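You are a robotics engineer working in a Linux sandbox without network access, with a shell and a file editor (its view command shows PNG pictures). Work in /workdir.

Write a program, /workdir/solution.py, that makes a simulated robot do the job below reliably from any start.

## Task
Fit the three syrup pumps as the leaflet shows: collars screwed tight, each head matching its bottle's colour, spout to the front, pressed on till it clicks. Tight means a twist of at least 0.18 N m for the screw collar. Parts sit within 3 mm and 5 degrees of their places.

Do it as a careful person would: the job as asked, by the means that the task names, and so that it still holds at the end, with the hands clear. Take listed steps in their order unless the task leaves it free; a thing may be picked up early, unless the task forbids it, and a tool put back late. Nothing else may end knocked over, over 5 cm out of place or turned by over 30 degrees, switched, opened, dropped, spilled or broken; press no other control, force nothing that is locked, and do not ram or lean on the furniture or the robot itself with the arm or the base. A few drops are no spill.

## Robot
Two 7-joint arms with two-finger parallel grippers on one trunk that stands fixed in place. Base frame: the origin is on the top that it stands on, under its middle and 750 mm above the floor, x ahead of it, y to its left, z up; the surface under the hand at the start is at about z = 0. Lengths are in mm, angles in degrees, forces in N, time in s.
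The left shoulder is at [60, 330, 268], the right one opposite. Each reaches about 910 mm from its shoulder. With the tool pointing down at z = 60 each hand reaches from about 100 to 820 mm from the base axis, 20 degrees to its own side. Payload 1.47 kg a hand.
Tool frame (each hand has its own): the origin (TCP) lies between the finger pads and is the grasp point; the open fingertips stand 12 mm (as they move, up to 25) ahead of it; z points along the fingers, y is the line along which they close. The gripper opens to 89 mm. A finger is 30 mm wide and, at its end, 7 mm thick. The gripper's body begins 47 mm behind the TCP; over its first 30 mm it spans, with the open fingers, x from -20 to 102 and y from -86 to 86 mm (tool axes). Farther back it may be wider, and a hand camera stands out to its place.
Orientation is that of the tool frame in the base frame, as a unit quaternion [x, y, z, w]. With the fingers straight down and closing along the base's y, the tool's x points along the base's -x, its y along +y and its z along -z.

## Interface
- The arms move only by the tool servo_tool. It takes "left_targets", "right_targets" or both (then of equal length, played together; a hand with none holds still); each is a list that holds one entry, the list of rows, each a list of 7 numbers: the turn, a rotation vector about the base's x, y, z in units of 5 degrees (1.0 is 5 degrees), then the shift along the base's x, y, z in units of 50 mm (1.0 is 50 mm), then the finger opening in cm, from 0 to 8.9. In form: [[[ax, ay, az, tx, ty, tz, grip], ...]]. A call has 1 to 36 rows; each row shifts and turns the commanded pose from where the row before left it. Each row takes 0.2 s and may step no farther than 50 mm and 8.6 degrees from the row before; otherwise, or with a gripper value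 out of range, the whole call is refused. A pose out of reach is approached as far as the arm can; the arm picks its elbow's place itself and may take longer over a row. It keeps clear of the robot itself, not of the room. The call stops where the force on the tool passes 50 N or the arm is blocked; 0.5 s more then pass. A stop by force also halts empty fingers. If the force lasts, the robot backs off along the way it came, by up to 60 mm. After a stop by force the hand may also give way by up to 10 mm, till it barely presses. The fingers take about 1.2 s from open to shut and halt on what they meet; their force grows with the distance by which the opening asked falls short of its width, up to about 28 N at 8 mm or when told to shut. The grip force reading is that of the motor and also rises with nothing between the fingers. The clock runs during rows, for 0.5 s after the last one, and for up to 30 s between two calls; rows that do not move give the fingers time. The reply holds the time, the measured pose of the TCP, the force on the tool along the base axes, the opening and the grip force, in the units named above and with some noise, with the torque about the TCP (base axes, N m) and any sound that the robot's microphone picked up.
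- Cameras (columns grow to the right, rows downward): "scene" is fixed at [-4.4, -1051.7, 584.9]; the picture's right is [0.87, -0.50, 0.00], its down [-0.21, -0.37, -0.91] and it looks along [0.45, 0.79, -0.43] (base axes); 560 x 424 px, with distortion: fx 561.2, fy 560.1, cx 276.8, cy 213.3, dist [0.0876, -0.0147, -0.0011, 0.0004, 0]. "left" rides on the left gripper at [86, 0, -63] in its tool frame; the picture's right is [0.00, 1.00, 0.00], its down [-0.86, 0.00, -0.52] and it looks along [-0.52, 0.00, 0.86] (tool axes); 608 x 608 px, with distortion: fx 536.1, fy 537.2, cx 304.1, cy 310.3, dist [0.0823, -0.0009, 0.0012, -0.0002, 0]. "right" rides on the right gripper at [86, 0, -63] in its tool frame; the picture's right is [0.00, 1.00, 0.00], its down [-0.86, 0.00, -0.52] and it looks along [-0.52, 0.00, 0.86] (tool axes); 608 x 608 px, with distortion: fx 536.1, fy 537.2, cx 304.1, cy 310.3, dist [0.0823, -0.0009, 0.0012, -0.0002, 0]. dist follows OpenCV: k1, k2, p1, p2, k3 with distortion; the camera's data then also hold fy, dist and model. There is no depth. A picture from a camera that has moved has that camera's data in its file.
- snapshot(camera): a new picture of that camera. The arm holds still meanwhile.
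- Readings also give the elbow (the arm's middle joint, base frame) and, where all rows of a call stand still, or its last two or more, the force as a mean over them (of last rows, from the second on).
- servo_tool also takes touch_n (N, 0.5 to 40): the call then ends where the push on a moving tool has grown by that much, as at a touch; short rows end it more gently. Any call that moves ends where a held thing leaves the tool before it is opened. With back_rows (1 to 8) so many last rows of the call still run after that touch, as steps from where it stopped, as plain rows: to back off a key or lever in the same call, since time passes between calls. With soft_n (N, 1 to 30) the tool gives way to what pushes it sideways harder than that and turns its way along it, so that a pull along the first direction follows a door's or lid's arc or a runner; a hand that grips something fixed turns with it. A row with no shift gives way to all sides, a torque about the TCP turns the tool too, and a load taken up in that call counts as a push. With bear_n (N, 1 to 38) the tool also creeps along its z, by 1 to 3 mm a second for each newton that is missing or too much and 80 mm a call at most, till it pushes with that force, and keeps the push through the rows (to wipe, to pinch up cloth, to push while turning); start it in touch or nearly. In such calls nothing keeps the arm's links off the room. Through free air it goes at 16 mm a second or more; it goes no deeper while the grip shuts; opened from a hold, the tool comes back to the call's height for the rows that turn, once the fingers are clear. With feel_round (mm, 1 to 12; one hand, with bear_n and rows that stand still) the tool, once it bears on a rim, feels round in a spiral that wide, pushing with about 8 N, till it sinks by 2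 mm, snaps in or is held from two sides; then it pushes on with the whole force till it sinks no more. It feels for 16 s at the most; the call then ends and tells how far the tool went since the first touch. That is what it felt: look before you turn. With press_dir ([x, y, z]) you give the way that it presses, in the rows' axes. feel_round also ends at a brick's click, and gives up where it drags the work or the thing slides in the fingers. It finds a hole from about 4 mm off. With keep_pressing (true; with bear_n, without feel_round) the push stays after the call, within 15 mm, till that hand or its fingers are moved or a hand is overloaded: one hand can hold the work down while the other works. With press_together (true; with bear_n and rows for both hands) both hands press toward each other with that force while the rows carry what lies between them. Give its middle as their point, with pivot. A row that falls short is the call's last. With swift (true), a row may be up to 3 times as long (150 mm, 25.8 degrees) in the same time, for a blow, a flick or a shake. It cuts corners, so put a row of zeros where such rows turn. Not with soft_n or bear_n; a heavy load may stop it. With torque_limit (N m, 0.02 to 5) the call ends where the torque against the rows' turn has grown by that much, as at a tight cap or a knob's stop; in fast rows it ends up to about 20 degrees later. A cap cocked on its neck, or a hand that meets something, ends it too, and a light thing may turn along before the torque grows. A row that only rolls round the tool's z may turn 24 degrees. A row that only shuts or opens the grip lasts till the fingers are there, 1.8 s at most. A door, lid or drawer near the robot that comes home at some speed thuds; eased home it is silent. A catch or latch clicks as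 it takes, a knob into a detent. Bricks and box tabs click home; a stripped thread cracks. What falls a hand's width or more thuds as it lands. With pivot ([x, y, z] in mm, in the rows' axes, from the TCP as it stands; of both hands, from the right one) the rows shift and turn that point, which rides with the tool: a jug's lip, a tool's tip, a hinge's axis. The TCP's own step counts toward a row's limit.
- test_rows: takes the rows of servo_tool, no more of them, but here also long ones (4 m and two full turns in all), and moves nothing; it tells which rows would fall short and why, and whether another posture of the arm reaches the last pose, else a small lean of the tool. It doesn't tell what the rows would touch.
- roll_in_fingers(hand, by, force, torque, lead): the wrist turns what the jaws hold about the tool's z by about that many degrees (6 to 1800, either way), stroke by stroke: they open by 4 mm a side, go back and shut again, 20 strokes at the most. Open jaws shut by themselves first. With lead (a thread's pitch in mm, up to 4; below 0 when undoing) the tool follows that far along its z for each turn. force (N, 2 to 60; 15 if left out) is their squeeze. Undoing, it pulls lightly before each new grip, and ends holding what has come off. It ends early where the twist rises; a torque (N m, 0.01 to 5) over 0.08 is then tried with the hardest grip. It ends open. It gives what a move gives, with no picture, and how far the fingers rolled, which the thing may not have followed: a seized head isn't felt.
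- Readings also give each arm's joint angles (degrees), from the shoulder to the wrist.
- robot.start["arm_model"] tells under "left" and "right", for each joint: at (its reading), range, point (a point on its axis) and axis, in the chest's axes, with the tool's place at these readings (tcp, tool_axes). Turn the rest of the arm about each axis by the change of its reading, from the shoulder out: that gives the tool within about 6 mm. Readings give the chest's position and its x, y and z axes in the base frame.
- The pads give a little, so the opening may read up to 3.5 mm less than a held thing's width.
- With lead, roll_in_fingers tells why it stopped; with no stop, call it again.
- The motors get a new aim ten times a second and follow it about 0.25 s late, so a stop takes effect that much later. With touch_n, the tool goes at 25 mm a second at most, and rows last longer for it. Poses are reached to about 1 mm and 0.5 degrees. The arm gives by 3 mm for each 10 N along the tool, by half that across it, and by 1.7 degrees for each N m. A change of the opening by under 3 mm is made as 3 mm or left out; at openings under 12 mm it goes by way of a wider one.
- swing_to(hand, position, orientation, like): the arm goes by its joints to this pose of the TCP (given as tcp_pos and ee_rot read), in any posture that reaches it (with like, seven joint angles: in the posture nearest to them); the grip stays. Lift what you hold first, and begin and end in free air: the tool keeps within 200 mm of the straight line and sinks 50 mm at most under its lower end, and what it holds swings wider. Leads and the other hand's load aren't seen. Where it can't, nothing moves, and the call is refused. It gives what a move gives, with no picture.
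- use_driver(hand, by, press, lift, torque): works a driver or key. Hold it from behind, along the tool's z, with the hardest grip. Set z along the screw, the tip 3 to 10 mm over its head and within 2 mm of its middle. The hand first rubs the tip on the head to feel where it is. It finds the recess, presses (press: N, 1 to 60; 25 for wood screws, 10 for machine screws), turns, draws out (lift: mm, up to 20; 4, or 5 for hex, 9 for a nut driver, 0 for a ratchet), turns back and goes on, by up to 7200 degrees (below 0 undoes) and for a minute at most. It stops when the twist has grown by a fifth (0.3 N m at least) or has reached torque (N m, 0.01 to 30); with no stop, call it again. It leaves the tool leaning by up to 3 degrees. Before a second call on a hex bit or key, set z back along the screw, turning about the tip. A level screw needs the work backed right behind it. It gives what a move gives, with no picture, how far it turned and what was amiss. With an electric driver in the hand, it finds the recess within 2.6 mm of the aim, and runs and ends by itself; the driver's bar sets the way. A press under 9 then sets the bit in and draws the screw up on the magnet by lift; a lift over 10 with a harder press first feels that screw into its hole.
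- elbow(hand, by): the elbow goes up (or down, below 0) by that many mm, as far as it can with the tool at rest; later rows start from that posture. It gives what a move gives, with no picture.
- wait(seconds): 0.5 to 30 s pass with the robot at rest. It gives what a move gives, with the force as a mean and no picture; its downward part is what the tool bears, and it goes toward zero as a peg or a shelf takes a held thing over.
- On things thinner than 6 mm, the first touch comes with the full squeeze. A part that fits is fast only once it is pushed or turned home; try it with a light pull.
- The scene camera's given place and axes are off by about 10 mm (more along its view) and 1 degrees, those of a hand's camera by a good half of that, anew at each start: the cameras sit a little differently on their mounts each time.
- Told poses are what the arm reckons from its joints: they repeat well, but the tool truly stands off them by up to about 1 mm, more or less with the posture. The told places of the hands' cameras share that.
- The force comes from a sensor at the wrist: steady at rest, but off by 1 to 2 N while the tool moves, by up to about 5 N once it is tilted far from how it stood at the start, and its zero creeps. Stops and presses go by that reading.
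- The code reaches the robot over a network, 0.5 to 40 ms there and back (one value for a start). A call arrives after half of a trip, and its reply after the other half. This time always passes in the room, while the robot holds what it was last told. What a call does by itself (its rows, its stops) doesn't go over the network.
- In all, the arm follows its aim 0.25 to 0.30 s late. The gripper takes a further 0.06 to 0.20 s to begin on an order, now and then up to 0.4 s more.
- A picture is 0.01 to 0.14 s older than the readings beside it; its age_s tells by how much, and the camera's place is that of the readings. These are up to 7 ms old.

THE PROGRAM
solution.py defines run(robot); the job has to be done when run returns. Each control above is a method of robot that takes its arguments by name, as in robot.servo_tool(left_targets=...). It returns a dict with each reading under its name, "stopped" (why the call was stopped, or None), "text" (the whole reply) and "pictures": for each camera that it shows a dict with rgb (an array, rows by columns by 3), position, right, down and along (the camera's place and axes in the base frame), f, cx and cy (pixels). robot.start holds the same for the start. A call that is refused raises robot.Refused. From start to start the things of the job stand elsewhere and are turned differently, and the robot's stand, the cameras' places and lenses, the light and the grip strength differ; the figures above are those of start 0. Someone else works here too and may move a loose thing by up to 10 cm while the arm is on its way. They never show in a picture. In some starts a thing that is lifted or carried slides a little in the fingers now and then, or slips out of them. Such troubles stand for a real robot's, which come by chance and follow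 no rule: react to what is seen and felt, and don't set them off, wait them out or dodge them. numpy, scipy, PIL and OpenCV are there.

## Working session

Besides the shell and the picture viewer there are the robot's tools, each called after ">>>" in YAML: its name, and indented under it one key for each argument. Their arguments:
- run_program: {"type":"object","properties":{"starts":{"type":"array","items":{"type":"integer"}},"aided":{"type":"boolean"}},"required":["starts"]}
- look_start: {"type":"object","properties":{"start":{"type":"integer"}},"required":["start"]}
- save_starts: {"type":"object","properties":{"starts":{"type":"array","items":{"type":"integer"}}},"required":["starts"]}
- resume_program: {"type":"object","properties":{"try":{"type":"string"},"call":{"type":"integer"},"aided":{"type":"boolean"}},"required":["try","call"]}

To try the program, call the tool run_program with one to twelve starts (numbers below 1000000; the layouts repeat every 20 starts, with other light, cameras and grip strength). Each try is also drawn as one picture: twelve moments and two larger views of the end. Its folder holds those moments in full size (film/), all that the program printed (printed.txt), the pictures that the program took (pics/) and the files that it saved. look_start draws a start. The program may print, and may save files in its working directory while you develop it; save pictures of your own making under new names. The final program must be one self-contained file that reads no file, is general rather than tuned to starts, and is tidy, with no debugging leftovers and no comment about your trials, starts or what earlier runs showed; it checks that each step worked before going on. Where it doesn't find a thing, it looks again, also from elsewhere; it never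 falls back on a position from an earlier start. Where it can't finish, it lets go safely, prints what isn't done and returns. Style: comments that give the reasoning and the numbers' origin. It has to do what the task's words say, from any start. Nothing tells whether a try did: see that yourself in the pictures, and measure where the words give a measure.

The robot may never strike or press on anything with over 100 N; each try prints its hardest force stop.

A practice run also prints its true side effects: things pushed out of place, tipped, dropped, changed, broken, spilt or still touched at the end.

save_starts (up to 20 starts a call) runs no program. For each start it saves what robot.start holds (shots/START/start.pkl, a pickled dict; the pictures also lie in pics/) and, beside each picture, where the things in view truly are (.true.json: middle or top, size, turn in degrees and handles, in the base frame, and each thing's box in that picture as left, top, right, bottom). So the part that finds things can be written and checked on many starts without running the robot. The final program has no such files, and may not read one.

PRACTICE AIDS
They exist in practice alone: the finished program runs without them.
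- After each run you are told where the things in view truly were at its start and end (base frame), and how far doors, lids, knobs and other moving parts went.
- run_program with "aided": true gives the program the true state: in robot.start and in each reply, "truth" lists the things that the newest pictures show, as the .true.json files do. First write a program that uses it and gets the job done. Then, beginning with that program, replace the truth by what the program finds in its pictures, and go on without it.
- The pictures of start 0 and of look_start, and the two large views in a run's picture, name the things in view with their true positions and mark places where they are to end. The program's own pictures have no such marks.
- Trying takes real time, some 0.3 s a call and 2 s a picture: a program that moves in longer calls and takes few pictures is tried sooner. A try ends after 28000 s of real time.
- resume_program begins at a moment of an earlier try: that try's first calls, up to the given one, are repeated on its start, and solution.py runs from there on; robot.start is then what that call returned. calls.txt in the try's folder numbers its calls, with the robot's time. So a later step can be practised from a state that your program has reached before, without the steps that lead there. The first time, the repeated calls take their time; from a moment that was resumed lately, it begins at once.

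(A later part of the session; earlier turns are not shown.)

```bash
cd /workdir/dev; cat src/c_view.py src/d_hand.py
```

```text
# ---------------------------------------------------------------- seeing

def edge_field(rgb):
    """Each pixel's edge as a complex number: near 1 in size on an edge, at twice its normal's angle.

    Doubling the angle drops the edge's polarity. Dividing by the strongest gradient nearby, and by
    the picture's own grain, makes faint and strong edges count alike in any light.
    """
    smooth = cv2.GaussianBlur(rgb, (0, 0), 0.8)
    gradient = cv2.Scharr(smooth, -1, 1, 0, scale=1 / 32) + 1j * cv2.Scharr(smooth, -1, 0, 1, scale=1 / 32)
    power = (abs(gradient) ** 2).sum(-1)
    grain = np.percentile(power[power > 0], 35) if power.any() else 1
    return (gradient ** 2).sum(-1) / (cv2.dilate(power, np.ones((3, 3))) + 10 * grain + 1)


def sample(image, pixels):
    return map_coordinates(image, [pixels[..., 1], pixels[..., 0]], order=1)


def level_grid(height, step):
    """Points all over the work area at this height, as an image of x, y and z."""
    (x0, x1), (y0, y1) = WORK_AREA
    return np.stack(np.meshgrid(np.arange(x0, x1, step), np.arange(y0, y1, step), [height]), -1)[:, :, 0].astype(float)


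def peaks_of(score, least):
    """The indices of a map's local maxima, the highest first."""
    peaks = np.argwhere((score == maximum_filter(score, 15)) & (score > least))
    return sorted(map(tuple, peaks), key=lambda peak: -score[peak])


def told_pose(picture):
    """The camera's pose as the robot tells it, with its rounded axes made square again."""
    T = pose(picture['position'])
    T[:3, :3] = np.transpose([picture['right'], picture['down'], picture['along']])
    return pose(T[:3, 3], turn_of(T))


class View:
    """One picture of a hand's camera."""

    def __init__(self, picture, hand):
        self.rgb = picture['rgb'].astype(np.float32)
        self.field = edge_field(self.rgb)
        self.soft_field = gaussian_filter(self.field, 1.2)
        # The picture's axes have more digits than the tool's reading; the place is the reading's,
        # so that what is seen is in the same terms as what is commanded.
        self.tool = pose(hand.tool[:3, 3], turn_of(told_pose(picture) @ inv(hand.told_mount)))
        self.focal = np.array([picture['f'], picture['fy']])
        self.middle = np.array([picture['cx'], picture['cy']])
        self.lens = picture['dist']
        self.hand, self.opening = hand, hand.opening
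        self.clear = np.pad(np.ones(np.subtract(self.field.shape, 8), np.uint8), 4)

    @property
    def camera(self):
        return self.tool @ self.hand.mount

    def project(self, points):
        """The pixels of these points, by OpenCV's lens model."""
        x, y, z = np.moveaxis(carry(inv(self.camera), points), -1, 0)
        x, y = (np.clip(a / np.maximum(z, 1e-3), -2, 2) for a in (x, y))
        k1, k2, p1, p2, k3 = self.lens
        rr = x * x + y * y
        k = 1 + rr * (k1 + rr * (k2 + rr * k3))
        bent = (x * k + 2 * p1 * x * y + p2 * (rr + 2 * x * x), y * k + 2 * p2 * x * y + p1 * (rr + 2 * y * y))
        return np.stack(bent, -1) * self.focal + self.middle

    def blot_out(self, shape, T):
        """From now on, ignore what this shape covers in the picture."""
        for body in shape:
            pixels = self.project(carry(T, body.surface())).round().astype(np.int32)
            cv2.fillConvexPoly(self.clear, cv2.convexHull(pixels), 0)

    def shows(self, points):
        """Which points lie in the picture's clear part and not behind a finger."""
        inside = sample(self.clear, self.project(points)) > 0
        eye = carry(inv(self.tool), self.camera[:3, 3])
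        sight = carry(inv(self.tool), points) - eye + 1e-9
        for low, high in finger_boxes(self.opening):
            a, b = (low - eye) / sight, (high - eye) / sight
            inside &= np.minimum(a, b).max(-1) > np.minimum(np.maximum(a, b).min(-1), 1)
        return inside

    def colour(self, points):
        """The median red, green and blue at these points."""
        pixels = self.project(points)
        return np.array([np.median(sample(self.rgb[..., c], pixels)) for c in range(3)])

    def edges(self, shape, T, cover=()):
        """The edge points that this view shows of `shape` at T (in its own frame), with their
        normals in the picture."""
        points, ways = edges_from(carry(inv(T), self.camera[:3, 3]), shape, cover)
        seen = self.shows(carry(T, points))
        points, ways = points[seen], ways[seen]
        along = unit(self.project(carry(T, points + 0.1 * ways)) - self.project(carry(T, points)))
        return points, along[:, ::-1] * (1, -1)

    def match(self, shape, T, cover=()):
        """How well the picture's edges agree with those of the shape at T, without any fitting."""
        points, normals = self.edges(shape, T, cover)
        field = sample(self.soft_field, self.project(carry(T, points)))
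        return (field @ (normals @ (1, -1j)) ** 2).real / (len(points) + 10)

    def nearest_edges(self, pixels, normals, reach):
        """How far along each normal an edge that runs the same way lies, and how clear it is (0 to 1)."""
        steps = np.arange(-reach - 0.5, reach + 0.6, 0.5)
        field = sample(self.field, pixels[:, None] + steps[:, None] * normals[:, None])
        match = (field * ((normals @ (1, -1j)) ** 2)[:, None]).real
        before, at, after = match[:, :-2], match[:, 1:-1], match[:, 2:]
        peaks = np.where((at >= before) & (at > after), at, 0).clip(0)
        best = np.arange(len(pixels)), (peaks * np.exp(-(steps[1:-1] / reach) ** 2)).argmax(-1)
        between = (after - before)[best] / np.maximum((2 * at - before - after)[best], 1e-6) / 4
        return steps[1:-1][best[1]] + between.clip(-0.25, 0.25), peaks[best]

    def laid_flat(self, grid):
        """The picture's edges as seen from straight above, if all that it shows lay on this level grid."""
        return edge_field(cv2.remap(self.rgb, self.project(grid).astype(np.float32), None, cv2.INTER_LINEAR))

    def rings(self, height, radii):
        """Where level, concentric circles lie at this height: centres, the clearest first."""
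        grid = level_grid(height, 1)
        field = self.laid_flat(grid)
        # A template of edges that run round its middle; the widest ring sought has a radius of 19 mm.
        offset = np.add.outer(1j * np.arange(-22, 23), np.arange(-22, 23))
        band = sum(np.exp(-((abs(offset) - r) / 0.8) ** 2) for r in radii)
        kernel = band * np.exp(2j * np.angle(offset)) / band.sum()
        score = cv2.filter2D(field.real, -1, kernel.real) + cv2.filter2D(field.imag, -1, kernel.imag)
        return [grid[peak] for peak in peaks_of(score, 0.15)[:12]]


class Relief:
    """The edges of several views, laid flat on levels 4 mm apart and averaged. The views agree on an edge
    only on its true level, so a shape can be sought all over the table as if seen from straight above."""

    def __init__(self, views):
        grids = [level_grid(height, 2) for height in range(0, 52, 4)]
        self.grid, total, count = grids[0], 0, 1
        for view in views:
            shown = view.shows(grids[4])
            total = total + np.complex64([view.laid_flat(grid) * shown for grid in grids])
            count = count + shown
        total = gaussian_filter(total / np.sqrt(count, dtype=np.float32), (0.4, 0.5, 0.5))
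        # The margin of 70 cells is for a pump, which reaches 118 mm from its origin.
        self.levels = np.pad(total, ((0, 0), (70, 70), (70, 70)))

    def seek(self, shape, T, turns):
        """Likely poses of a shape that lies as at T, but anywhere and turned by any of these angles."""
        points, ways = (a[::2] for a in edges_from(np.array([0, 0, 1e4]), placed(shape, T)))
        quarters = (points[:, :2] > np.median(points[:, :2], axis=0)) @ (1, 2)
        rows, cols = self.grid.shape[:2]
        best, turned = np.zeros((2, rows, cols), np.float32)
        for turn in turns:
            cells = np.rint(carry(spin(turn), points) / (2, 2, 4) + (70, 70, 0)).astype(int)
            weights = np.complex64(-(carry(spin(turn), ways) @ (1, -1j, 0)) ** 2)
            scores = np.zeros((4, rows, cols), np.float32)
            for (x, y, z), weight, quarter in zip(cells, weights, quarters):
                scores[quarter] += (self.levels[z, y:y + rows, x:x + cols] * weight).real
            # All quarters of the shape must agree; the board's long edges suit only one side of it.
            score = scores.clip(0).prod(0) ** 0.25 * 4 / abs(weights).sum()
            turned[score > best] = turn
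            best = np.maximum(best, score)
        return [(best[peak], pose(self.grid[peak]) @ spin(turned[peak]) @ T) for peak in peaks_of(best, 0.05)[:10]]


def refine(shape, T, views, leeway, cover=(), step=np.zeros(6)):
    """Fit the shape's edges to the pictures' edges, starting from the pose T.

    `leeway` tells how far T may be off: three shifts and three turns in its own frame, 0 for not at all.
    Returns the pose, and the share of the shape's edges that the pictures bear out.
    """
    leeway = np.array(leeway, float)

    def moved(step):
        return T @ pose(*(step * leeway).reshape(2, 3))

    for reach in (4, 3, 2, 1.5, 1.5):       # pixels within which an edge is sought
        now = moved(step)
        slopes, gaps, clarity = [], [], []
        for view in views:
            points, normals = view.edges(shape, now, cover)
            pixels = view.project(carry(now, points))
            gap, clear = view.nearest_edges(pixels, normals, reach)
            slopes.append(np.array([((view.project(carry(moved(step + d), points)) - pixels) * normals).sum(-1)
                                    for d in np.eye(6) / 100]).T * 100)
            gaps.append(gap)
            clarity.append(clear)
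        slopes, gaps, clarity = np.vstack(slopes), np.concatenate(gaps), np.concatenate(clarity)
        if len(gaps) < 20:
            return T, 0.0
        change = np.zeros(6)
        for _ in range(4):
            # Neighbouring points err alike, so each counts as if it were good to only 2 pixels.
            weight = clarity / (1 + (3 * (gaps - slopes @ change) / reach) ** 2) / 2 ** 2
            change = np.linalg.solve(slopes.T * weight @ slopes + np.eye(6), slopes.T * weight @ gaps - step)
        step = step + change
    return moved(step), float(np.mean((clarity > 0.2) & (abs(gaps - slopes @ change) < 1.1)))


def locate(shape, T, views, leeway, cover=()):
    """Like refine, for a pose that may be many pixels off: first narrow down random poses round T."""
    random, leeway = np.random.default_rng(0), np.array(leeway, float)
    edges = [view.edges(shape, T, cover) for view in views]
    steps = np.zeros((1, 6))
    # Each round scatters poses more narrowly round the best of the last, and scores them on sharper edges.
    for spread, blur in ((1, 4), (0.35, 2.5), (0.15, 1.5), (0.06, 1)):
        steps = random.choice(steps, 1200) + random.normal(0, spread, (1200, 6))
        turns = Rotation.from_rotvec(steps[:, 3:] * leeway[3:], degrees=True).as_matrix()
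        score = np.zeros(len(steps))
        for view, (points, normals) in zip(views, edges):
            moved = points[::2] @ turns.transpose(0, 2, 1) + (steps * leeway)[:, None, :3]
            field = sample(gaussian_filter(view.field, blur), view.project(carry(T, moved)))
            score += (field @ (normals[::2] @ (1, -1j)) ** 2).real
        steps = steps[np.argsort(-score)[:15]]
    fits = [refine(shape, T, views, leeway, cover, step) for step in (np.zeros(6), steps[0])]
    return max(fits, key=lambda fit: fit[1])


# ---------------------------------------------------------------- the hands

PLAY = 12       # how much wider than a part the fingers open round it: 6 mm a side covers all errors of sight
TOUCH = 5       # a push that counts as a touch; the force reading wanders by up to 2 N while the tool moves


def fingertip(opening):
    """How far the fingertips stand ahead of the TCP: they swing on 55 mm links, 12 mm ahead when open."""
    return np.sqrt(55 ** 2 - (opening / 2 - 9) ** 2) - 30


def finger_boxes(opening):
    """Both fingers as (low, high) corners in the tool's frame: a thin end, a thick part and the joint."""
    tip, inner = fingertip(opening), opening / 2
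    return [np.sort([(-15, side * inner, -47), (15, side * (inner + thick), end)], axis=0)
            for side in (-1, 1) for thick, end in ((7, tip), (14, tip - 10), (21, tip - 40))]


@functools.cache
def hand_points(opening):
    """Points that fill the fingers, the gripper's body, the camera and the wrist, in the tool's frame.
    The sizes are measured in pictures of one hand taken by the other."""
    fine = finger_boxes(opening) + [((-22, -53, -85), (22, 53, -46)), ((-32, -53, -110), (32, 53, -85)),
                                    ((-56, -20, -110), (70, 20, -83)), ((70, -18, -95), (105, 18, -58))]
    boxes = [(box, 12) for box in fine] + [(((-50, -53, -300), (50, 53, -120)), 30)]
    # The thin links from a finger's joint to its knuckle, which stands out farther the wider the opening.
    joint, knuckle = (10, opening / 2 + 21, fingertip(opening) - 42), (10, 52 + 0.42 * opening, -38 - 0.3 * opening)
    links = np.linspace(joint, knuckle, 6)
    return np.vstack([links * (x, y, 1) for x in (-1, 1) for y in (-1, 1)] +
                     [list(itertools.product(*(np.linspace(a, b, int((b - a) / step) + 2) for a, b in zip(*box))))
                      for box, step in boxes])


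class Hand:
    """One arm with its gripper and camera."""

    def __init__(self, robot, side):
        self.robot, self.side, self.reply = robot, side, robot.start
        self.model = robot.start['arm_model'][side]
        self.chest = np.array(robot.start['chest position'])
        self.shoulder = self.chest + self.model['point'][0]
        self.told_mount = inv(self.tool) @ told_pose(robot.start['pictures'][side])
        self.mount = self.told_mount        # the camera's pose in the tool's frame
        self.calibrated = False
        self.aim = self.tool        # rows add to the commanded pose, which a load pulls off the measured one
        self.grip = min(self.opening, 89)
        self.heard = ''         # the sounds since this was last cleared

    def read(self, name):
        return np.array(self.reply[f'{self.side}_{name}'], float)

    @property
    def tool(self):
        return pose(self.read('tcp_pos'), Rotation.from_quat(self.read('ee_rot')).as_rotvec(degrees=True))

    @property
    def opening(self):
        return float(self.read('gripper_width'))

    @property
    def force(self):
        return self.read('mean force' if f'{self.side}_mean force' in self.reply else 'contact_force')

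    def act(self, control, aim, **arguments):
        """Call a control that moves the hand to `aim`. Returns why it was stopped, if it was; the
        commanded pose is then wherever the tool got to."""
        try:
            self.reply = control(**arguments)
        except self.robot.Refused as refusal:
            raise Refusal(f'the {self.side} arm refused a move: {refusal}')
        stopped = self.reply['stopped'] or ''
        self.heard += str(self.reply.get('heard') or '')
        self.aim = self.tool if stopped or aim is None else aim
        if 'left the tool' in stopped:
            raise Trouble('the part slipped out of the fingers')
        return stopped

    def rows_to(self, T, rest=0):
        shift, turn = T[:3, 3] - self.aim[:3, 3], turn_of(T @ inv(self.aim))
        count = int(max(norm(shift) / 30, norm(turn) / 8)) + 1      # a row may step 50 mm and 8.6 degrees
        row = [*map(float, turn / 5 / count), *map(float, shift / 50 / count), self.grip / 10]
        return {f'{self.side}_targets': [[row] * count + [[0] * 6 + [self.grip / 10]] * rest]}

    def move(self, T, rest=0, **options):
        """Go straight to T, then stand for `rest` rows."""
        return self.act(self.robot.servo_tool, T, **self.rows_to(T, rest), **options)

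    def go(self, T, careful=False):
        """Go straight to T through what should be free air; a careful move ends at a light touch."""
        if 'fall short' in self.robot.test_rows(**self.rows_to(T))['text']:
            raise Trouble(f'the {self.side} arm cannot reach {T[:3, 3].round()}')
        stopped = self.move(T, rest=2, **({'touch_n': TOUCH} if careful else {}))
        if stopped or norm(self.tool[:3, 3] - T[:3, 3]) > 4:
            self.aim = self.tool
            raise Trouble(f'the {self.side} hand was held up at {self.tool[:3, 3].round()}')

    def settle(self, T):
        """Trim the last half millimetre to T. The joints stick a little, so full steps would hunt."""
        for _ in range(3):
            error = T[:3, 3] - self.tool[:3, 3]
            if not 0.3 < norm(error[:2]) < 3:
                break
            self.move(pose(0.6 * error) @ self.aim, rest=2)

        self.grip = opening
        self.move(self.aim)

    def snapshot(self):
        return View(self.robot.snapshot(camera=self.side)['pictures'][self.side], self)

    def forward(self, joints):
        """The tool's pose at these joint angles, with a point on each joint's axis and that axis."""
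        T, points, axes = pose(self.chest), [], []
        for angle, zero, point, axis in zip(joints, *(self.model[k] for k in ('at', 'point', 'axis'))):
            points.append(carry(T, point))
            axes.append(T[:3, :3] @ axis)
            T = T @ pose(point, np.multiply(axis, angle - zero)) @ pose(np.negative(point))
        tool = pose(self.model['tcp'])
        tool[:3, :3] = np.transpose(self.model['tool_axes'])
        return T @ tool, np.array(points), np.array(axes)

    def joints_near(self, joints, T):
        """The joint angles for the pose T that follow on from these, well inside all limits, or None.
        The third joint stays as it is, and the last only turns the tool about its own z."""
        joints, line = np.array(joints, float), ((0, 0, 0), (0, 0, -200))
        for _ in range(25):
            now, points, axes = self.forward(joints)
            error = (carry(T, line) - carry(now, line)).ravel()
            if norm(error) < 0.5:
                joints[6] += bearing((inv(now) @ T)[:3, 0])
                low, high = np.transpose(self.model['range'])
                margin = np.array([8, 5, 8, 6, 8, 8, 12])       # for the small corrections that follow a plan
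                return joints if (joints > low + margin).all() and (joints < high - margin).all() else None
            slopes = np.radians(np.hstack([np.cross(axes, at - points) for at in carry(now, line)])).T
            slopes[:, 2] = 0
            step = np.linalg.solve(slopes.T @ slopes + 1e-3 * np.eye(7), slopes.T @ error)
            joints += step / max(1, abs(step).max() / 25)
        return None

    def joints_for(self, T, *onward):
        """Joint angles for the pose T with the elbow straight up, from which the onward poses can be
        reached one after the other; or None."""
        outward = bearing(carry(T, (0, 0, -250)) - self.shoulder)
        for twist in (0, 70, -70):      # of the forearm; a steeply leaning tool needs it turned
            first = joints = self.joints_near((outward, -20, 0, 100, twist, 70, 0), T)
            for goal in onward:
                joints = None if joints is None else self.joints_near(joints, goal)
            if joints is not None and abs(first[4]) < 110:
                return first
        return None

    def swing(self, T):
        """Go by the joints to T, if there is a way. Both ends must be high above everything."""
        joints = self.joints_for(T)
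        if joints is None:
            return False
        try:
            stopped = self.act(self.robot.swing_to, T, hand=self.side, position=T[:3, 3].tolist(), like=joints.tolist(),
                               orientation=Rotation.from_matrix(T[:3, :3]).as_quat().tolist())
        except Refusal:
            return False
        if stopped or self.move(T, rest=1):
            raise Trouble(f'the {self.side} arm was stopped in a swing')
        return True

    def roll(self, by):
        """Run a collar along its thread, which rises 3 mm a turn; on the way down, only till the
        twist begins to rise. Returns why it stopped, if it did."""
        limits = {'torque': 0.08, 'lead': 3} if by > 0 else {'torque': 0.5, 'lead': -3}
        stopped = self.act(self.robot.roll_in_fingers, None, hand=self.side, by=by, force=20, **limits)
        self.grip = self.opening
        return stopped
```

```bash
cd /workdir/dev; cat src/e_station.py
```

```text
# ---------------------------------------------------------------- the station

@dataclass(eq=False)
class Kind:
    """A kind of part. Heights are in its own frame, unless said otherwise."""
    name: str
    whole: list         # its shape
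    waiting: list       # what it is spotted by where it waits
    fitted: list        # what shows of it on a bottle
    ring: tuple         # the height and the radii of the circles on it that show from above
    waits: float        # its origin's height in the base frame, on the board or in the holder
    home: np.ndarray    # its pose when fitted, from the neck's rim
    perch: float        # how far over home it rests till it is fastened
    grips: tuple        # where it can be gripped, the best first: the height of the pads, and the width
    rests: tuple        # which way is up, for each way in which it can lie on a flat top

    def surface(self):
        return np.vstack([body.surface() for body in self.whole])

    @property
    def size(self):
        return np.ptp(self.surface, axis=0).max()

    def can_be_held(self, hold, width):
        """Whether, at this pose in the tool's frame, it lies well on the pads (30 mm wide), with nothing
        else of it in the way of the open fingers or the palm."""
        x, y, z = carry(hold, self.surface).T
        beside, ahead = abs(y) - width / 2, z - fingertip(width)
        in_the_way = (abs(x) < 16.5) & (ahead < 1.5) & (1 < beside) & (beside < PLAY / 2 + 17) | (z < -38)
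        return not in_the_way.any() and np.sum((abs(x) < 13) & (ahead < -4) & (abs(beside) < 0.3)) >= 6

    def resting(self, upward):
        """Its pose when it lies that way up at the origin, with its top, if that points aside, along x."""
        T = spin(180) @ pose(turn=(0, -np.degrees(np.arccos(unit(upward)[2])), 0)) @ spin(-bearing(upward))
        return up(-carry(T, self.surface)[:, 2].min()) @ T


# The numbers follow from the shapes above. A collar rests on the start of its thread, 7.5 mm over home,
# and a head on the stem's catch, up to 6 mm over home.
PUMP = Kind('pump', whole=PUMP_TOP + PUMP_BODY + DIP_TUBE, waiting=PUMP_TOP + PUMP_BODY, fitted=PUMP_TOP,
            ring=(2.5, (15,)), waits=130, home=up(0), perch=0,
            grips=((11, 16), (34, 10), (-14, 22.8)), rests=((1, 0, 0.09),))
COLLAR = Kind('collar', whole=COLLAR_BODY, waiting=COLLAR_BODY, fitted=COLLAR_BODY,
              ring=(0, (8.55, 19)), waits=28, home=up(7), perch=7.5,
              grips=((-10, 39),), rests=((0, 0, 1), (1, 0, 0), (0, 0, -1)))
HEAD = Kind('head', whole=HEAD_BODY + SPOUT + SPOUT_TIP, waiting=HEAD_BODY, fitted=HEAD_BODY + SPOUT,
            ring=(0, (13.5,)), waits=34, home=up(56) @ spin(-90), perch=6,
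            grips=((-10, 28), (-24, 22)), rests=((0, 0, 1), (-0.2, 1, 0.18), (-0.2, -1, 0.18), (0, 0, -1)))
KINDS = (PUMP, COLLAR, HEAD)        # in the leaflet's order

# Seen from the front, the leaflet shows red, yellow and green from left to right. The rack's x runs
# that way, so its front is -y; its origin is the middle neck's rim.
COLOURS = ('red', 'yellow', 'green')
HUES = np.array([352, 44, 140])     # of these colours, in degrees
PITCH = 95              # from one bottle's neck to the next
BOARD = 8               # its thickness
RIM_HEIGHT = 142        # 143 on the board, a little less where the rack overhangs it
WORK_AREA = ((60, 700), (-680, 460))        # x and y: the table before the robot, as far as the right hand reaches
SEEN = 0.55             # the least support for a sighting; a true fit has about 0.75, as some edges are always faint


@dataclass(eq=False)
class Thing:
    """A part, or a bottle (kind None). Its support is the share of its edges that the pictures bear out.
    Each sighting is a view and the pixel of the thing's origin in it."""
    kind: Kind
    colour: int
    pose: np.ndarray
    support: float = 0
    sightings: tuple = ()

    @property
    def middle(self):
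        return carry(self.pose, self.kind.surface.mean(0))


def colour_of(rgb):
    """The index of this colour in COLOURS, or None for a dull or another one."""
    hue, saturation, _ = cv2.cvtColor(np.float32(rgb).reshape(1, 1, 3), cv2.COLOR_RGB2HSV)[0, 0]
    off = abs(wrap(hue - HUES))
    return int(off.argmin()) if saturation > 0.2 and off.min() < 40 else None


def colour_in(views, T):
    """The colour that most views show for a head at T."""
    core = carry(T, 9 * circle(16) - (0, 0, 5))
    colours = [colour_of(view.colour(core)) for view in views if view.shows(core).mean() > 0.7]
    return max(colours, key=colours.count, default=None)


def stack(count):
    """The shape of a neck with its first `count` parts on, from its rim."""
    return NECK + [body for kind in KINDS[:count] for body in placed(kind.fitted, kind.home)]


def leeway_of(kind, T, level, height, tilt, turn):
    """The leeway for a part at T, in its own frame, from that along and about the base's axes."""
    shifts, turns = (norm(T[:3, :3].T * base, axis=1) for base in ((level, level, height), (tilt, tilt, turn)))
    return (*shifts, *turns[:2], turns[2] * (kind is HEAD))


def turned_to_spout(T, views):
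    """The head's pose T, turned about its axis to where the views show a spout's edges."""
    return max((T @ spin(angle) for angle in range(0, 360, 3)),
               key=lambda T: sum(view.match(SPOUT, T, HEAD_BODY) for view in views))


def right_way_up(kind, T, support, views, cover=()):
    """A collar's outline is the same either way up, so a fit to it is tried the other way up as well."""
    if kind is COLLAR:
        flip = pose((0, 0, -20), (180, 0, 0))
        as_is, flipped = (refine(COLLAR_BODY, T @ turn, views, (1, 1, 1, 1, 1, 0), placed(cover, turn))
                          for turn in (np.eye(4), flip))
        if flipped[1] > as_is[1] + 0.02:
            return flipped
    return T, support


def gather(things):
    """Merge the sightings of each thing; the best attested come first. Two things can't stand closer
    than a head's width, 28 mm."""
    merged = []
    for thing in sorted(things, key=lambda t: -t.support):
        for other in merged:
            if thing.colour == other.colour and norm(thing.pose[:2, 3] - other.pose[:2, 3]) < 28:
                if all(thing.sightings[0][0] is not view for view, _ in other.sightings):
                    other.support += thing.support
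                    other.sightings += thing.sightings
                break
        else:
            merged.append(thing)
    return sorted(merged, key=lambda t: -t.support)


def columns(shape, T):
    """Upright columns that cover a shape, as rows of x, y, top and radius."""
    rows = []
    for body in placed(shape, T):
        radii, heights = body.outline.T
        for height in np.linspace(heights[0], heights[-1], int(np.ptp(heights) / 10) + 2):
            radius = np.interp(height + np.arange(-5, 6), heights, radii).max()
            x, y, z = carry(body.frame, (0, 0, height))
            rows.append((x, y, z + radius * norm(body.frame[:2, 2]), radius))
    return rows


def block(T, length, width, top):
    """Columns that cover a block round T, up to this height over it."""
    xs, ys = (np.linspace(16 - side / 2, side / 2 - 16, int(side / 20)) for side in (length, width))
    return [(*carry(T, (x, y, top)), 17) for x, y in itertools.product(xs, ys)]


def room(points, obstacles):
    """How far the nearest of these columns is from any of the points."""
    points, obstacles = np.float32(points), np.float32(obstacles)
    x, y, z = np.moveaxis(points[:, None] - obstacles[:, :3], -1, 0)
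    return np.maximum(np.hypot(x, y) - obstacles[:, 3], z).min()


class Station:
    """What is known of the rack and the parts."""

    def __init__(self):
        self.rack = None
        self.fitted = [0, 0, 0]     # how many parts are home on each bottle
        self.touched = False        # whether anything may have been put on a bottle yet
        self.loose = []
        self.places = {kind: [] for kind in KINDS}      # where the parts waited at first
        self.refuted = []           # where the hand came for a part and did not find it

    def rim(self, bottle):
        return self.rack @ pose(((bottle - 1) * PITCH, 0, 0))

    def offset(self, thing, bottle):
        """The part's pose from where it belongs on this bottle."""
        return inv(self.rim(bottle) @ thing.kind.home) @ thing.pose

    def bottle_under(self, thing):
        """The bottle that this part is on top of, or None."""
        return next((i for i in range(3) if norm(thing.middle[:2] - self.rim(i)[:2, 3]) < 25), None)

    def sits_on(self, thing, bottle):
        """Whether the part sits squarely on this bottle, ready to be fastened."""
        off = self.offset(thing, bottle)
        return (thing.colour in (None, bottle) and self.fitted[bottle] == KINDS.index(thing.kind)
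                and norm(off[:2, 3]) < 4 and tilt_of(off) < 7 and -3 < off[2, 3] < thing.kind.perch + 3.5)

    def missing(self, kind):
        """The colours (None but for heads) of the parts of this kind whose whereabouts are unknown."""
        colours = [i if kind is HEAD else None for i in range(3) if self.fitted[i] <= KINDS.index(kind)]
        for thing in self.loose:
            if thing.kind is kind and thing.colour in colours:
                colours.remove(thing.colour)
        return colours

    def credit(self, thing):
        """Its support, less for each time that the hand came there in vain."""
        return thing.support - 0.15 * sum(norm(thing.pose[:3, 3] - at) < 6 for at in self.refuted)

    def rack_shape(self):
        """The three necks with what is fitted on them, in the rack's frame."""
        return [body for i in range(3) for body in placed(stack(self.fitted[i]), pose(((i - 1) * PITCH, 0, 0)))]

    def obstacles(self, *without):
        """Columns that cover everything known, but for these loose parts and these bottles' tops."""
        # The arms' bases, and the mast between them, which leans back.
        rows = [(60, side * 330, 420, 70) for side in (-1, 1)]
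        rows += [(30 - 0.27 * top, 0, top, 25) for top in range(100, 700, 50)]
        # The pumps' holder is 70 wide and 56 high. The leaflet, 265 high, leans back behind the board's
        # other end; all the space that it may take there is kept clear.
        if self.places[PUMP]:
            first, last = min(self.places[PUMP]), max(self.places[PUMP])
            way = np.subtract(last, first)
            rows += block(pose((*first + way / 2, BOARD)) @ spin(bearing(way)), norm(way) + 70, 70, 56)
            span = np.arange(first[1] - 350, -720, -45)
            rows += [(520 + 30 * i, y, 53 * (i + 1), 40) for i in range(5) for y in span]
        for thing in self.loose:
            rows += columns(thing.kind.whole, thing.pose) if thing not in without else []
        if self.rack is not None:
            rows += block(self.rack, 284, 94, -104) + block(self.rack, 268, 78, -22)    # the tray, the bottles' bodies
            for bottle in {0, 1, 2} - set(without):
                rows += columns(stack(self.fitted[bottle]), self.rim(bottle))
        return rows

    def showing(self, views, T):
        """The views that have a free line of sight to just over T."""
        at, obstacles = T[:3, 3] + (0, 0, 5), self.obstacles()
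        return [view for view in views
                if view.shows(at[None]).all() and room(np.linspace(at, view.camera[:3, 3], 80)[:60], obstacles) > 0]

    # ------------------------------------------------------------ the rack

    def spot_bottles(self, view):
        """Bottles, found by the rings of their neck or topmost part, and told by the colour of their shoulder."""
        perched = [count + 1 for count in self.fitted if count < 3 and self.touched]
        for count in {*self.fitted, *perched}:
            last = KINDS[count - 1]
            height, radii = (last.home[2, 3] + last.ring[0], last.ring[1]) if count else (0, (12.2, 15.2))
            shape = [body for body in stack(count) if body.rims]
            for centre in view.rings(RIM_HEIGHT + height, radii):
                T = pose(centre) @ up(-height)
                colour = colour_of(view.colour(carry(T @ up(-24), 28 * circle(24))))
                if colour is not None and count - self.fitted[colour] in (0, 1):
                    T, support = refine(shape, T, [view], (3, 3, 8, 0, 0, 0))
                    if support > SEEN:
                        yield Thing(None, colour, T, support, ((view, view.project(T[:3, 3])),))

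    def find_rack(self, views):
        """Any two bottles at the right distance tell the rack's pose. Returns its bottles."""
        bottles = gather([bottle for view in views for bottle in self.spot_bottles(view)])
        pairs = [(a, b) for a, b in itertools.permutations(bottles, 2) if a.colour < b.colour
                 and abs(norm(b.pose[:2, 3] - a.pose[:2, 3]) / (b.colour - a.colour) - PITCH) < 10]
        if not pairs:
            return []
        a, b = max(pairs, key=lambda pair: pair[0].support * pair[1].support)
        T = a.pose @ spin(bearing(b.pose[:3, 3] - a.pose[:3, 3])) @ pose(((1 - a.colour) * PITCH, 0, 0))
        self.rack = refine(self.rack_shape(), T, views, (4, 4, 5, 0.5, 2, 2))[0]
        return [t for t in bottles if norm(self.rim(t.colour)[:2, 3] - t.pose[:2, 3]) < 25]

    def track_rack(self, views):
        """Follow small moves of the rack, which may also rock where it overhangs the board."""
        cover = [body for thing in self.loose if self.bottle_under(thing) is not None
                 for body in placed(thing.kind.fitted, inv(self.rack) @ thing.pose)]
        # A leaning hand's camera may show too little of the rack: a neck has some 150 edge points.
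        if sum(len(view.edges(self.rack_shape(), self.rack, cover)[0]) for view in views) > 100:
            self.rack, support = locate(self.rack_shape(), self.rack, views, (3, 3, 0.7, 0.3, 0.7, 1), cover)
            if support < 0.35:
                self.rack = None
                raise Trouble('the rack is not where it was')

    # ------------------------------------------------------------ the parts

    def spot_parts(self, view, kind):
        """Parts that stand upright on the board or in the holder."""
        for centre in view.rings(kind.waits + kind.ring[0], kind.ring[1]):
            colour = colour_of(view.colour(carry(pose(centre), (8 if kind is HEAD else 12) * circle(16))))
            # What seems to lie behind something known is that thing itself, taken at a wrong height.
            if (colour is None) != (kind is HEAD) and self.showing([view], pose(centre)):
                T, support = refine(kind.waiting, pose(centre) @ up(-kind.ring[0]), [view], (3, 3, 8, 0, 0, 0))
                if support > SEEN:
                    yield Thing(kind, colour, T, support, ((view, view.project(T[:3, 3])),))

    def spot_on(self, bottle, kind, views):
        """The part of this kind on top of this bottle, or None. It is noted among the loose parts."""
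        self.loose = [thing for thing in self.loose if self.bottle_under(thing) != bottle]
        rim, T, support = self.rim(bottle), None, 0
        # It sits squarely; or is caught on the pump's flange or stem; or hangs on the stem's tip like a cap.
        guesses = [(up(kind.perch / 2), (1.5, 1.5, 4, 1.5, 1.5, 0)), (up(13), (2, 2, 3, 5, 5, 0))]
        guesses += [(spin(yaw) @ pose((14, 0, 28), (0, 50, 0)), (3, 3, 3, 12, 12, 0))
                    for yaw in range(0, 360, 45) if kind is COLLAR]
        for off, leeway in guesses:
            if support < 0.65:
                start = rim @ kind.home @ off
                below = placed(stack(KINDS.index(kind)), rim)
                fit = locate(kind.fitted[:1], start, views, leeway, placed(below, inv(start)))
                fit = right_way_up(kind, *fit, views, placed(below, inv(fit[0])))
                T, support = max((T, support), fit, key=lambda fit: fit[1])
        colour = colour_in(views, T) if kind is HEAD else None
        if support < SEEN or colour not in self.missing(kind):
            return None
        if kind is HEAD:
            T = refine(kind.fitted, turned_to_spout(T, views), views, (0.3, 0.3, 0.5, 0.5, 0.5, 4))[0]
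        self.loose.append(Thing(kind, colour, T, support))
        return self.loose[-1]

    def confirm(self, thing, views, leeway):
        """Fit a part to all views that should show it; a chance likeness holds in only one of them."""
        kind, shape, views = thing.kind, thing.kind.waiting, self.showing(views, thing.pose)
        if views and thing.colour in self.missing(kind):
            if kind is HEAD:
                shape, thing.pose = HEAD.whole, turned_to_spout(locate(shape, thing.pose, views, leeway)[0], views)
            thing.pose, thing.support = right_way_up(kind, *locate(shape, thing.pose, views, leeway), views)
            return self.credit(thing) > SEEN and abs(thing.middle[2] - kind.surface[:, 2].mean() - kind.waits) < 6

    def find_parts(self, views, close_views):
        """Forget where the loose parts were, and find them on the bottles or where they wait."""
        self.loose = []
        for bottle, count in enumerate(self.fitted):
            if count < 3 and self.touched:
                self.spot_on(bottle, KINDS[count], close_views)
        self.track_rack(close_views)
        for kind in KINDS:
            for thing in gather([part for view in views for part in self.spot_parts(view, kind)]):
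                if self.confirm(thing, views, (2, 2, 4, 0, 0, 3)):
                    self.loose.append(thing)
                    self.places[kind] += [] if self.touched else [tuple(thing.pose[:2, 3])]

    def spot_lying(self, kind, relief, views):
        """What may be parts that lie on the board or the table, the likeliest first."""
        guesses, obstacles = [], self.obstacles()
        for upward, floor in itertools.product(kind.rests, (0, BOARD)):
            turns = np.arange(0, 360, 400 / kind.size)      # steps that move its ends by 3.5 mm
            if kind is COLLAR:      # it is round, and which way up it lies is told later
                turns = turns[:1] if upward[2] else turns[turns < 180]
            for half in np.array_split(turns, min(len(turns), 2)):
                guesses += relief.seek(kind.whole, up(floor) @ kind.resting(upward), half)
        for _, T in sorted(guesses, key=lambda guess: -guess[0]):
            points = carry(T, kind.surface[::20])
            shown = [view for view in views if view.shows(points).mean() > 0.6]
            colour = colour_in(shown, T) if kind is HEAD else None
            if shown and colour in self.missing(kind) and room([points.mean(0)], obstacles) > 0:
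                fit = locate(kind.whole, T, shown[:5], leeway_of(kind, T, 2, 2, 5, 4))
                yield Thing(kind, colour, *right_way_up(kind, *fit, shown))

    def find_fallen(self, views):
        """Find missing parts that lie anyhow. All that is known is blotted out of the views."""
        for view, (x, y, top, radius) in itertools.product(views, self.obstacles()):
            view.blot_out([Lathe([(radius - 3, 20), (radius - 3, np.clip(top, 21, 250))])], pose((x, y, 0)))
        relief = Relief(views)
        for kind in filter(self.missing, KINDS):
            things = list(itertools.islice(self.spot_lying(kind, relief, views), 50))
            for thing in sorted(things, key=self.credit, reverse=True):
                apart = all(norm(thing.middle - other.middle) > 20 for other in self.loose)
                if self.credit(thing) > SEEN + 0.05 and thing.colour in self.missing(kind) and apart:
                    self.loose.append(thing)

    def calibrate(self, hand, views):
        """Find the camera's mount that brings all sightings of each bottle and part to one point. The told
        mount may be off by up to 15 mm and 1 degree. Returns the typical misfit, in half pixels."""
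        marks = self.find_rack(views)
        for kind in KINDS:
            marks += gather([part for view in views for part in self.spot_parts(view, kind)])[:3]
        marks = [t for t in marks if len(t.sightings) > 1]
        start = np.concatenate([np.zeros(6)] + [t.pose[:3, 3] for t in marks])
        heights = np.array([t.kind.waits if t.kind else RIM_HEIGHT for t in marks])
        doubt = np.array([1 if t.kind else 5 for t in marks])

        def misfit(x):
            hand.mount = hand.told_mount @ pose(x[:3], x[3:6])
            places = x[6:].reshape(-1, 3)
            pixels = [view.project(at) - seen for at, t in zip(places, marks) for view, seen in t.sightings]
            return np.concatenate([np.ravel(pixels) / 0.5, (places[:, 2] - heights) / doubt, x[:3] / 15, x[3:6]])

        if len(marks) < 4:
            return np.inf
        return np.median(abs(misfit(least_squares(misfit, start, loss='soft_l1').x)))
```

```bash
cd /workdir/dev; sed -n 1,300p src/f_job.py
```

```text
# ---------------------------------------------------------------- the job

# Where the camera looks. A view from 470 mm is 530 mm wide, so the first four cover the board with much
# overlap; the others reach the work area's margins and see behind the rack.
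SPOTS = ((320, -340), (320, -120), (320, 100), (480, -80))
MORE_SPOTS = ((200, -500), (430, -440), (210, -120), (220, 120), (460, 180), (500, -240))
LEANS = [0] + [side * lean for lean in (12, 24, *range(40, 150, 10)) for side in (1, -1)]
BACK = 65       # how far the hand stands back before and after a grip: enough to clear a pump's stem (42)
TIGHT = 0.33    # N m; nearly twice the 0.18 asked for, which covers the error of the wrist's reading
ATTEMPTS = 10   # for each part; one that has fallen badly may take several moves


class Job:
    """The plan and the handling."""

    def __init__(self, robot):
        self.hand, self.idle = Hand(robot, 'right'), Hand(robot, 'left')
        self.station = Station()
        self.held = None        # the part in the fingers; its own pose is where it was taken from
        self.hold = None        # its pose in the tool's frame
        self.width = 0          # and its width between the pads
        self.tried = []         # the tool poses that were planned for the part now due

    # ------------------------------------------------------------ getting about

    def lifted(self, T, hanging=0):
        """The pose T raised to where the hand passes over the leaflet (265 high), and what hangs
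        that far from it over the bottles' tops (200)."""
        return up(max(0, 268 - carry(T, hand_points(89))[:, 2].min(), 204 + hanging - T[2, 3])) @ T

    def hanging(self, kind, hold):
        """How far a part, held so, stands out from the TCP."""
        return norm(carry(hold, kind.surface), axis=1).max()

    def aloft(self, T):
        """The pose T, lifted as far as the hand and what it now holds need."""
        return self.lifted(T, self.hanging(self.held.kind, self.hold) if self.held else 0)

    def rise(self):
        T = self.aloft(self.hand.aim)
        if T[2, 3] > self.hand.aim[2, 3] + 2:
            self.hand.go(T)

    def travel(self, T):
        """Go up, over everything, and carefully down to T."""
        hand, over = self.hand, self.aloft(T)
        self.rise()
        # Swings between steep leans may be refused. An upright pose with the wrist in the middle of its range
        # halves the swing; from there a straight move will do too, with extra height for the turning hand.
        if not hand.swing(over):
            midway = (hand.aim[:3, 3] + over[:3, 3]) / 2
            midway[:2] += 40 * unit(midway[:2] - hand.shoulder[:2])
            hand.swing(up(60) @ self.aloft(pose(midway) @ downward(bearing(hand.shoulder - midway))))
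            if not hand.swing(over):
                hand.go(up(60) @ over)
        if hand.aim[2, 3] > T[2, 3] + 1:
            hand.go(T, careful=True)

    def upright(self, bottle, height, side=150):
        """The tool along the bottle's axis, this high over its rim. `side` is the camera's bearing round
        the tool, from the way out from the shoulder."""
        rim = self.station.rim(bottle)
        yaw = bearing(rim[:3, 3] - self.hand.shoulder) + side + 180 - bearing(rim[:3, 0])
        return rim @ up(height) @ downward(yaw)

    # ------------------------------------------------------------ planning

    def workable(self, options, kind, *without):
        """Of (cost, tool pose, part's pose, width) options, yield the tool poses and widths that have
        room and are in reach, the best first. Costs are on a scale on which a millimetre less of room,
        under 20, counts 1; a pose that was tried twice is left out."""
        obstacles, ranked = self.station.obstacles(*without), []
        for cost, T, part, width in options:
            points = hand_points(width + PLAY)
            gap = min(room(carry(end, points), obstacles) for end in (T, T @ up(-BACK)))
            tries = sum(norm(T[:3, 3] - old[:3, 3]) < 15 and norm(turn_of(inv(T) @ old)) < 25 for old in self.tried)
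            if gap > 3 and tries < 2:
                # Only what is known is an obstacle, so camera and wrist had better be on the robot's side.
                cost += max(0, 20 - gap) + 10 * tries + 1.5 * T[0, 0] - 5 * T[0, 2]
                ranked.append((cost, T, inv(T) @ part, width))
        for _, T, hold, width in sorted(ranked, key=lambda option: option[0]):
            back = T @ up(-BACK)
            if all(self.hand.joints_for(*way) is not None
                   for way in ((self.lifted(T, self.hanging(kind, hold)), T), (self.lifted(back), back, T))):
                yield T, width

    def over_floor(self, T, width, kind, part):
        """Whether the hand stays clear of what the part stands on: the board, or the table beside it."""
        floor = BOARD if carry(part, kind.surface)[:, 2].min() > BOARD / 2 else 0
        return carry(T, hand_points(width))[:, 2].min() > floor + 1.5

    def grips(self, thing):
        """The pads close level on the part's sides. Leaning the hand from the part's axis gains reach
        close to the arm's base, room beside the rack, and a hold on a part that has fallen over.
        Such a part can also be taken by its ends, to get it out of a tight place."""
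        kind = thing.kind
        upward = bearing(thing.pose[2]) if 10 < tilt_of(thing.pose) < 170 else 0
        yaws, length = upward + np.arange(0, 360, 20), np.ptp(kind.surface[:, 2])
        # A spout that points at the camera (yaw 180) hides the stem from it.
        ways = [(0.3 * abs(lean) + 5 * rank + 4 * (kind is HEAD and yaw == 180), downward(yaw, lean), *grip)
                for (rank, grip), yaw, lean in itertools.product(enumerate(kind.grips), yaws, LEANS)]
        ways += [(50, spin(yaw + 10) @ pose(turn=(roll, 0, 0)), -length / 2, length)
                 for yaw in yaws for roll in (90, -90) if kind is not PUMP]
        # The closing line has to be within 15 degrees of level, and the tool within 63 of straight down.
        ways = [way for way in ways if abs((thing.pose @ way[1])[2, 1]) < 0.25 and (thing.pose @ way[1])[2, 2] < -0.45]
        for asides in ((0,), (6, -6)):      # off the pads' middle only if nothing else has room
            options = []
            for (cost, turn, height, width), aside in itertools.product(ways, asides):
                # The pads may shift along the axis, and the fingertips reach this deep past it.
                for shift, depth in itertools.product((0, -3, 3, -6, 6, -8), (6, 3, 0)):
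                    T = thing.pose @ up(height + shift) @ turn @ pose((aside, 0, depth - fingertip(width)))
                    if kind.can_be_held(inv(T) @ thing.pose, width) and self.over_floor(T, width, kind, thing.pose):
                        options.append((cost + 0.2 * abs(shift) - 0.5 * depth, T, thing.pose, width))
                        break
            yield from self.workable(options, kind, thing)

    def placings(self, kind, hold, width, bottle):
        """The tool poses that bring a part, held so, home on the bottle. A head that can't be put on
        with its spout to the front is turned afterwards. Collars and heads fit so closely that the camera
        has to see them from above."""
        home, options = self.station.rim(bottle) @ kind.home, []
        in_sight = kind is PUMP or (inv(hold) @ self.hand.mount)[2, 3] > 20
        for yaw in range(-180, 180, 15):
            T = home @ spin(yaw) @ inv(hold)
            if in_sight and T[2, 2] < 0.2 and abs(T[2, 1]) < 0.3:
                options.append(((kind is HEAD and yaw != 0) * (30 + abs(yaw) / 5), T, home @ spin(yaw), width))
        return self.workable(options, kind, bottle)

    def plans(self, thing, bottle):
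        """The grips on a part with which it can go straight onto the bottle."""
        for T, width in self.grips(thing):
            if next(self.placings(thing.kind, inv(T) @ thing.pose, width, bottle), None):
                yield T, width

    def better_place(self, thing, hold, width, bottle):
        """A pose in which a part, held so, can be set down, upright or on its side, where some part waited
        before, and from which it can then go straight onto the bottle; or None."""
        kind, options, obstacles = thing.kind, [], self.station.obstacles(thing)
        places = {tuple(np.round(place, -1)) for place in self.station.places[COLLAR] + self.station.places[HEAD]}
        for place, yaw, lean in itertools.product(places, range(0, 360, 40), range(-60, 61, 6)):
            part = pose(turn=turn_of(downward(yaw, lean) @ hold))
            part[:3, 3] = *place, BOARD - carry(part, kind.surface)[:, 2].min()
            T, tilt = part @ inv(hold), tilt_of(part)
            # A head that lay any higher would stand on its spout and tumble.
            if (tilt < 4 and kind is not PUMP or 75 < tilt < 102 and part[2, 3] < BOARD + 24):
                space = room(carry(part, kind.surface[::20]), obstacles)
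                if space > 30 and self.over_floor(T, width, kind, part):
                    options.append((0.3 * min(tilt, 10 + abs(tilt - 85)) - 0.2 * min(space, 100), T, part, width))
        for T, _ in itertools.islice(self.workable(options, kind, thing), 0, 24, 3):
            if next(self.plans(Thing(kind, thing.colour, T @ hold), bottle), None):
                return T @ hold
        return None

    # ------------------------------------------------------------ looking

    def look(self, T):
        self.travel(T)
        return self.hand.snapshot()

    def look_down(self, spot):
        """A picture of this spot from nearly straight above, as a list that is empty if it is out of reach."""
        turn = downward(bearing(spot - self.hand.shoulder[:2]) + 180, -20) @ pose(turn=turn_of(self.hand.mount))
        for distance in (470, 400):
            T = pose((*spot, 0)) @ turn @ up(-distance) @ inv(self.hand.mount)
            if self.hand.joints_for(self.aloft(T)) is not None:
                return [self.look(self.aloft(T))]
        return []

    def look_round(self, bottle, sides):
        """Pictures from over a bottle, with the camera on each of these sides."""
        return [self.look(self.aloft(self.upright(bottle, 140, side))) for side in sides]

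    def survey(self):
        """Find the rack and all loose parts anew, looking from more places while anything is missing."""
        station, hand, more = self.station, self.hand, list(MORE_SPOTS)
        hand.set_grip(89)
        views = [view for spot in SPOTS for view in self.look_down(spot)]
        while not station.find_rack(views):
            if not more:
                raise Trouble('the rack is nowhere to be seen')
            views += self.look_down(more.pop())
        # Turning the tool on the spot shows exactly where its axis runs in the camera's picture.
        close_views = self.look_round(1, (-120, 0, 120))
        views += close_views
        if not hand.calibrated:
            station.calibrate(hand, views)
            if station.calibrate(hand, views) > 1.5:
                hand.mount = hand.told_mount
                raise Trouble('the pictures do not agree on where things are')
            hand.calibrated = True
            station.find_rack(views)
        station.find_parts(views, close_views)
        if any(map(station.missing, KINDS)):
            views += [view for spot in more for view in self.look_down(spot)]
            station.find_parts(views, close_views)
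            if any(map(station.missing, KINDS)):
                station.find_fallen(views)

    def examine(self, kind, bottle):
        """Look at the part on a bottle from two sides."""
        views = self.look_round(bottle, (-120, 120))
        thing = self.station.spot_on(bottle, kind, views)
        self.station.track_rack(views)
        if not (thing and self.station.sits_on(thing, bottle)):
            raise Trouble(f'the {kind.name} does not sit on its bottle')
        return thing

    def check_hold(self):
        """See how the part lies in the fingers now; it may have slid or pivoted between the pads.
        Returns the view, for whatever else it shows."""
        kind, view = self.held.kind, self.hand.snapshot()
        square = spin(bearing(inv(self.hold)[:3, 1]) - 90)      # turns the part's y to the closing line
        for scale in (1, 3):
            T, support = locate(placed(kind.whole, inv(square)), view.tool @ self.hold @ square, [view],
                                (2 * scale, 0.7, 3 * scale, 0.4, 3 * scale, 3 * scale * (kind is HEAD)))
            if support > SEEN:
                break
        if support < 0.45 or abs(self.hand.opening - self.width) > 4:
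            raise Trouble(f'the {kind.name} is not as it was in the fingers')
        self.hold = inv(view.tool) @ T @ inv(square)
        view.blot_out(kind.whole, view.tool @ self.hold)
        return view

    # ------------------------------------------------------------ handling

    def take(self, thing, T, width):
        """Close the fingers on a part, with the tool at about T. Returns the force reading before that."""
        hand, kind, grip = self.hand, thing.kind, inv(thing.pose) @ T
        self.tried.append(T)
        self.rise()
        hand.set_grip(width + PLAY)
        self.travel(T @ up(-BACK))
        views, expected, slack = [], thing.pose, 1 if tilt_of(thing.pose) < 5 else 3
        for _ in range(2):      # from a little way off, and again with the fingers round it
            views.append(hand.snapshot())
            shape = kind.waiting if kind is PUMP else kind.whole
            thing.pose = locate(shape, thing.pose, views, leeway_of(kind, thing.pose, 3, 0.7 * slack, slack, 4))[0]
            # The newest picture has to bear this out by itself: the part may just have been moved.
            seen, support = right_way_up(kind, *refine(shape, thing.pose, views[-1:], (0.3,) * 6), views)
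            if support < 0.5 or seen[:3, 2] @ expected[:3, 2] < 0:
                self.station.refuted.append(expected[:3, 3])
                raise Trouble(f'the {kind.name} is not as it was seen')
            hand.go(thing.pose @ grip, careful=True)
        zero = hand.force
        hand.set_grip(0)
        self.width, self.hold = width, inv(hand.tool) @ thing.pose
        if abs(hand.opening - width) > 3:
            self.release()
            raise Trouble(f'the fingers did not close on the {kind.name}')
        return zero

    def pick(self, thing, T, width):
        """Take a part, lift it and see that it has come along."""
        self.take(thing, T, width)
        self.station.touched = True
        try:
            self.hand.go(up(60) @ self.hand.aim, careful=True)
        except Trouble:
            self.release()
            raise
        self.station.loose.remove(thing)
        self.held = thing
        self.check_hold()

    def release(self):
        """Open the fingers and draw them back the way they came."""
        self.hand.set_grip(self.width + PLAY)
        self.held = None
        self.hand.go(self.hand.tool @ up(-BACK), careful=True)

    def set_down(self):
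        """Lower the held part till it bears on something, and let go."""
        lowest = carry(self.hand.aim @ self.hold, self.held.kind.surface)[:, 2].min()
        self.hand.move(up(-lowest - 5) @ self.hand.aim, touch_n=TOUCH)
        self.release()

    def relax(self, zero):
        """Take the load off the tool, so that nothing springs when the fingers open. The arm gives 0.3 mm
        for each newton along the tool and half that across; a little less is taken back, lest it hunt."""
        for _ in range(8):
            load = self.hand.force - zero
            if norm(load * (1, 1, 0.5)) < 1.2:
                break
            self.hand.move(pose(load * (0.11, 0.11, 0.3)) @ self.hand.aim, rest=3)

    def press(self, axis, zero, force):
        """Push along -axis in short steps till a click or this force. The arm gives about 1 mm for
        every 2 to 3 N, and bends sideways too, so each step also yields to the side load."""
        hand = self.hand
        for _ in range(25):
            load = hand.force - zero
            along = load @ axis
            step = 0.13 * (load - along * axis) - min(2, (force + 1 - along) / 3) * axis
            if 'snap' in hand.heard or along > force or hand.move(pose(step) @ hand.aim, rest=3):
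                break

    def line_up(self, bottle):
        """Bring the held part to just over the bottle. Returns the pose that it is to go down to."""
        hand, station, kind = self.hand, self.station, self.held.kind
        T, _ = next(self.placings(kind, self.hold, self.width, bottle), (None, None))
```

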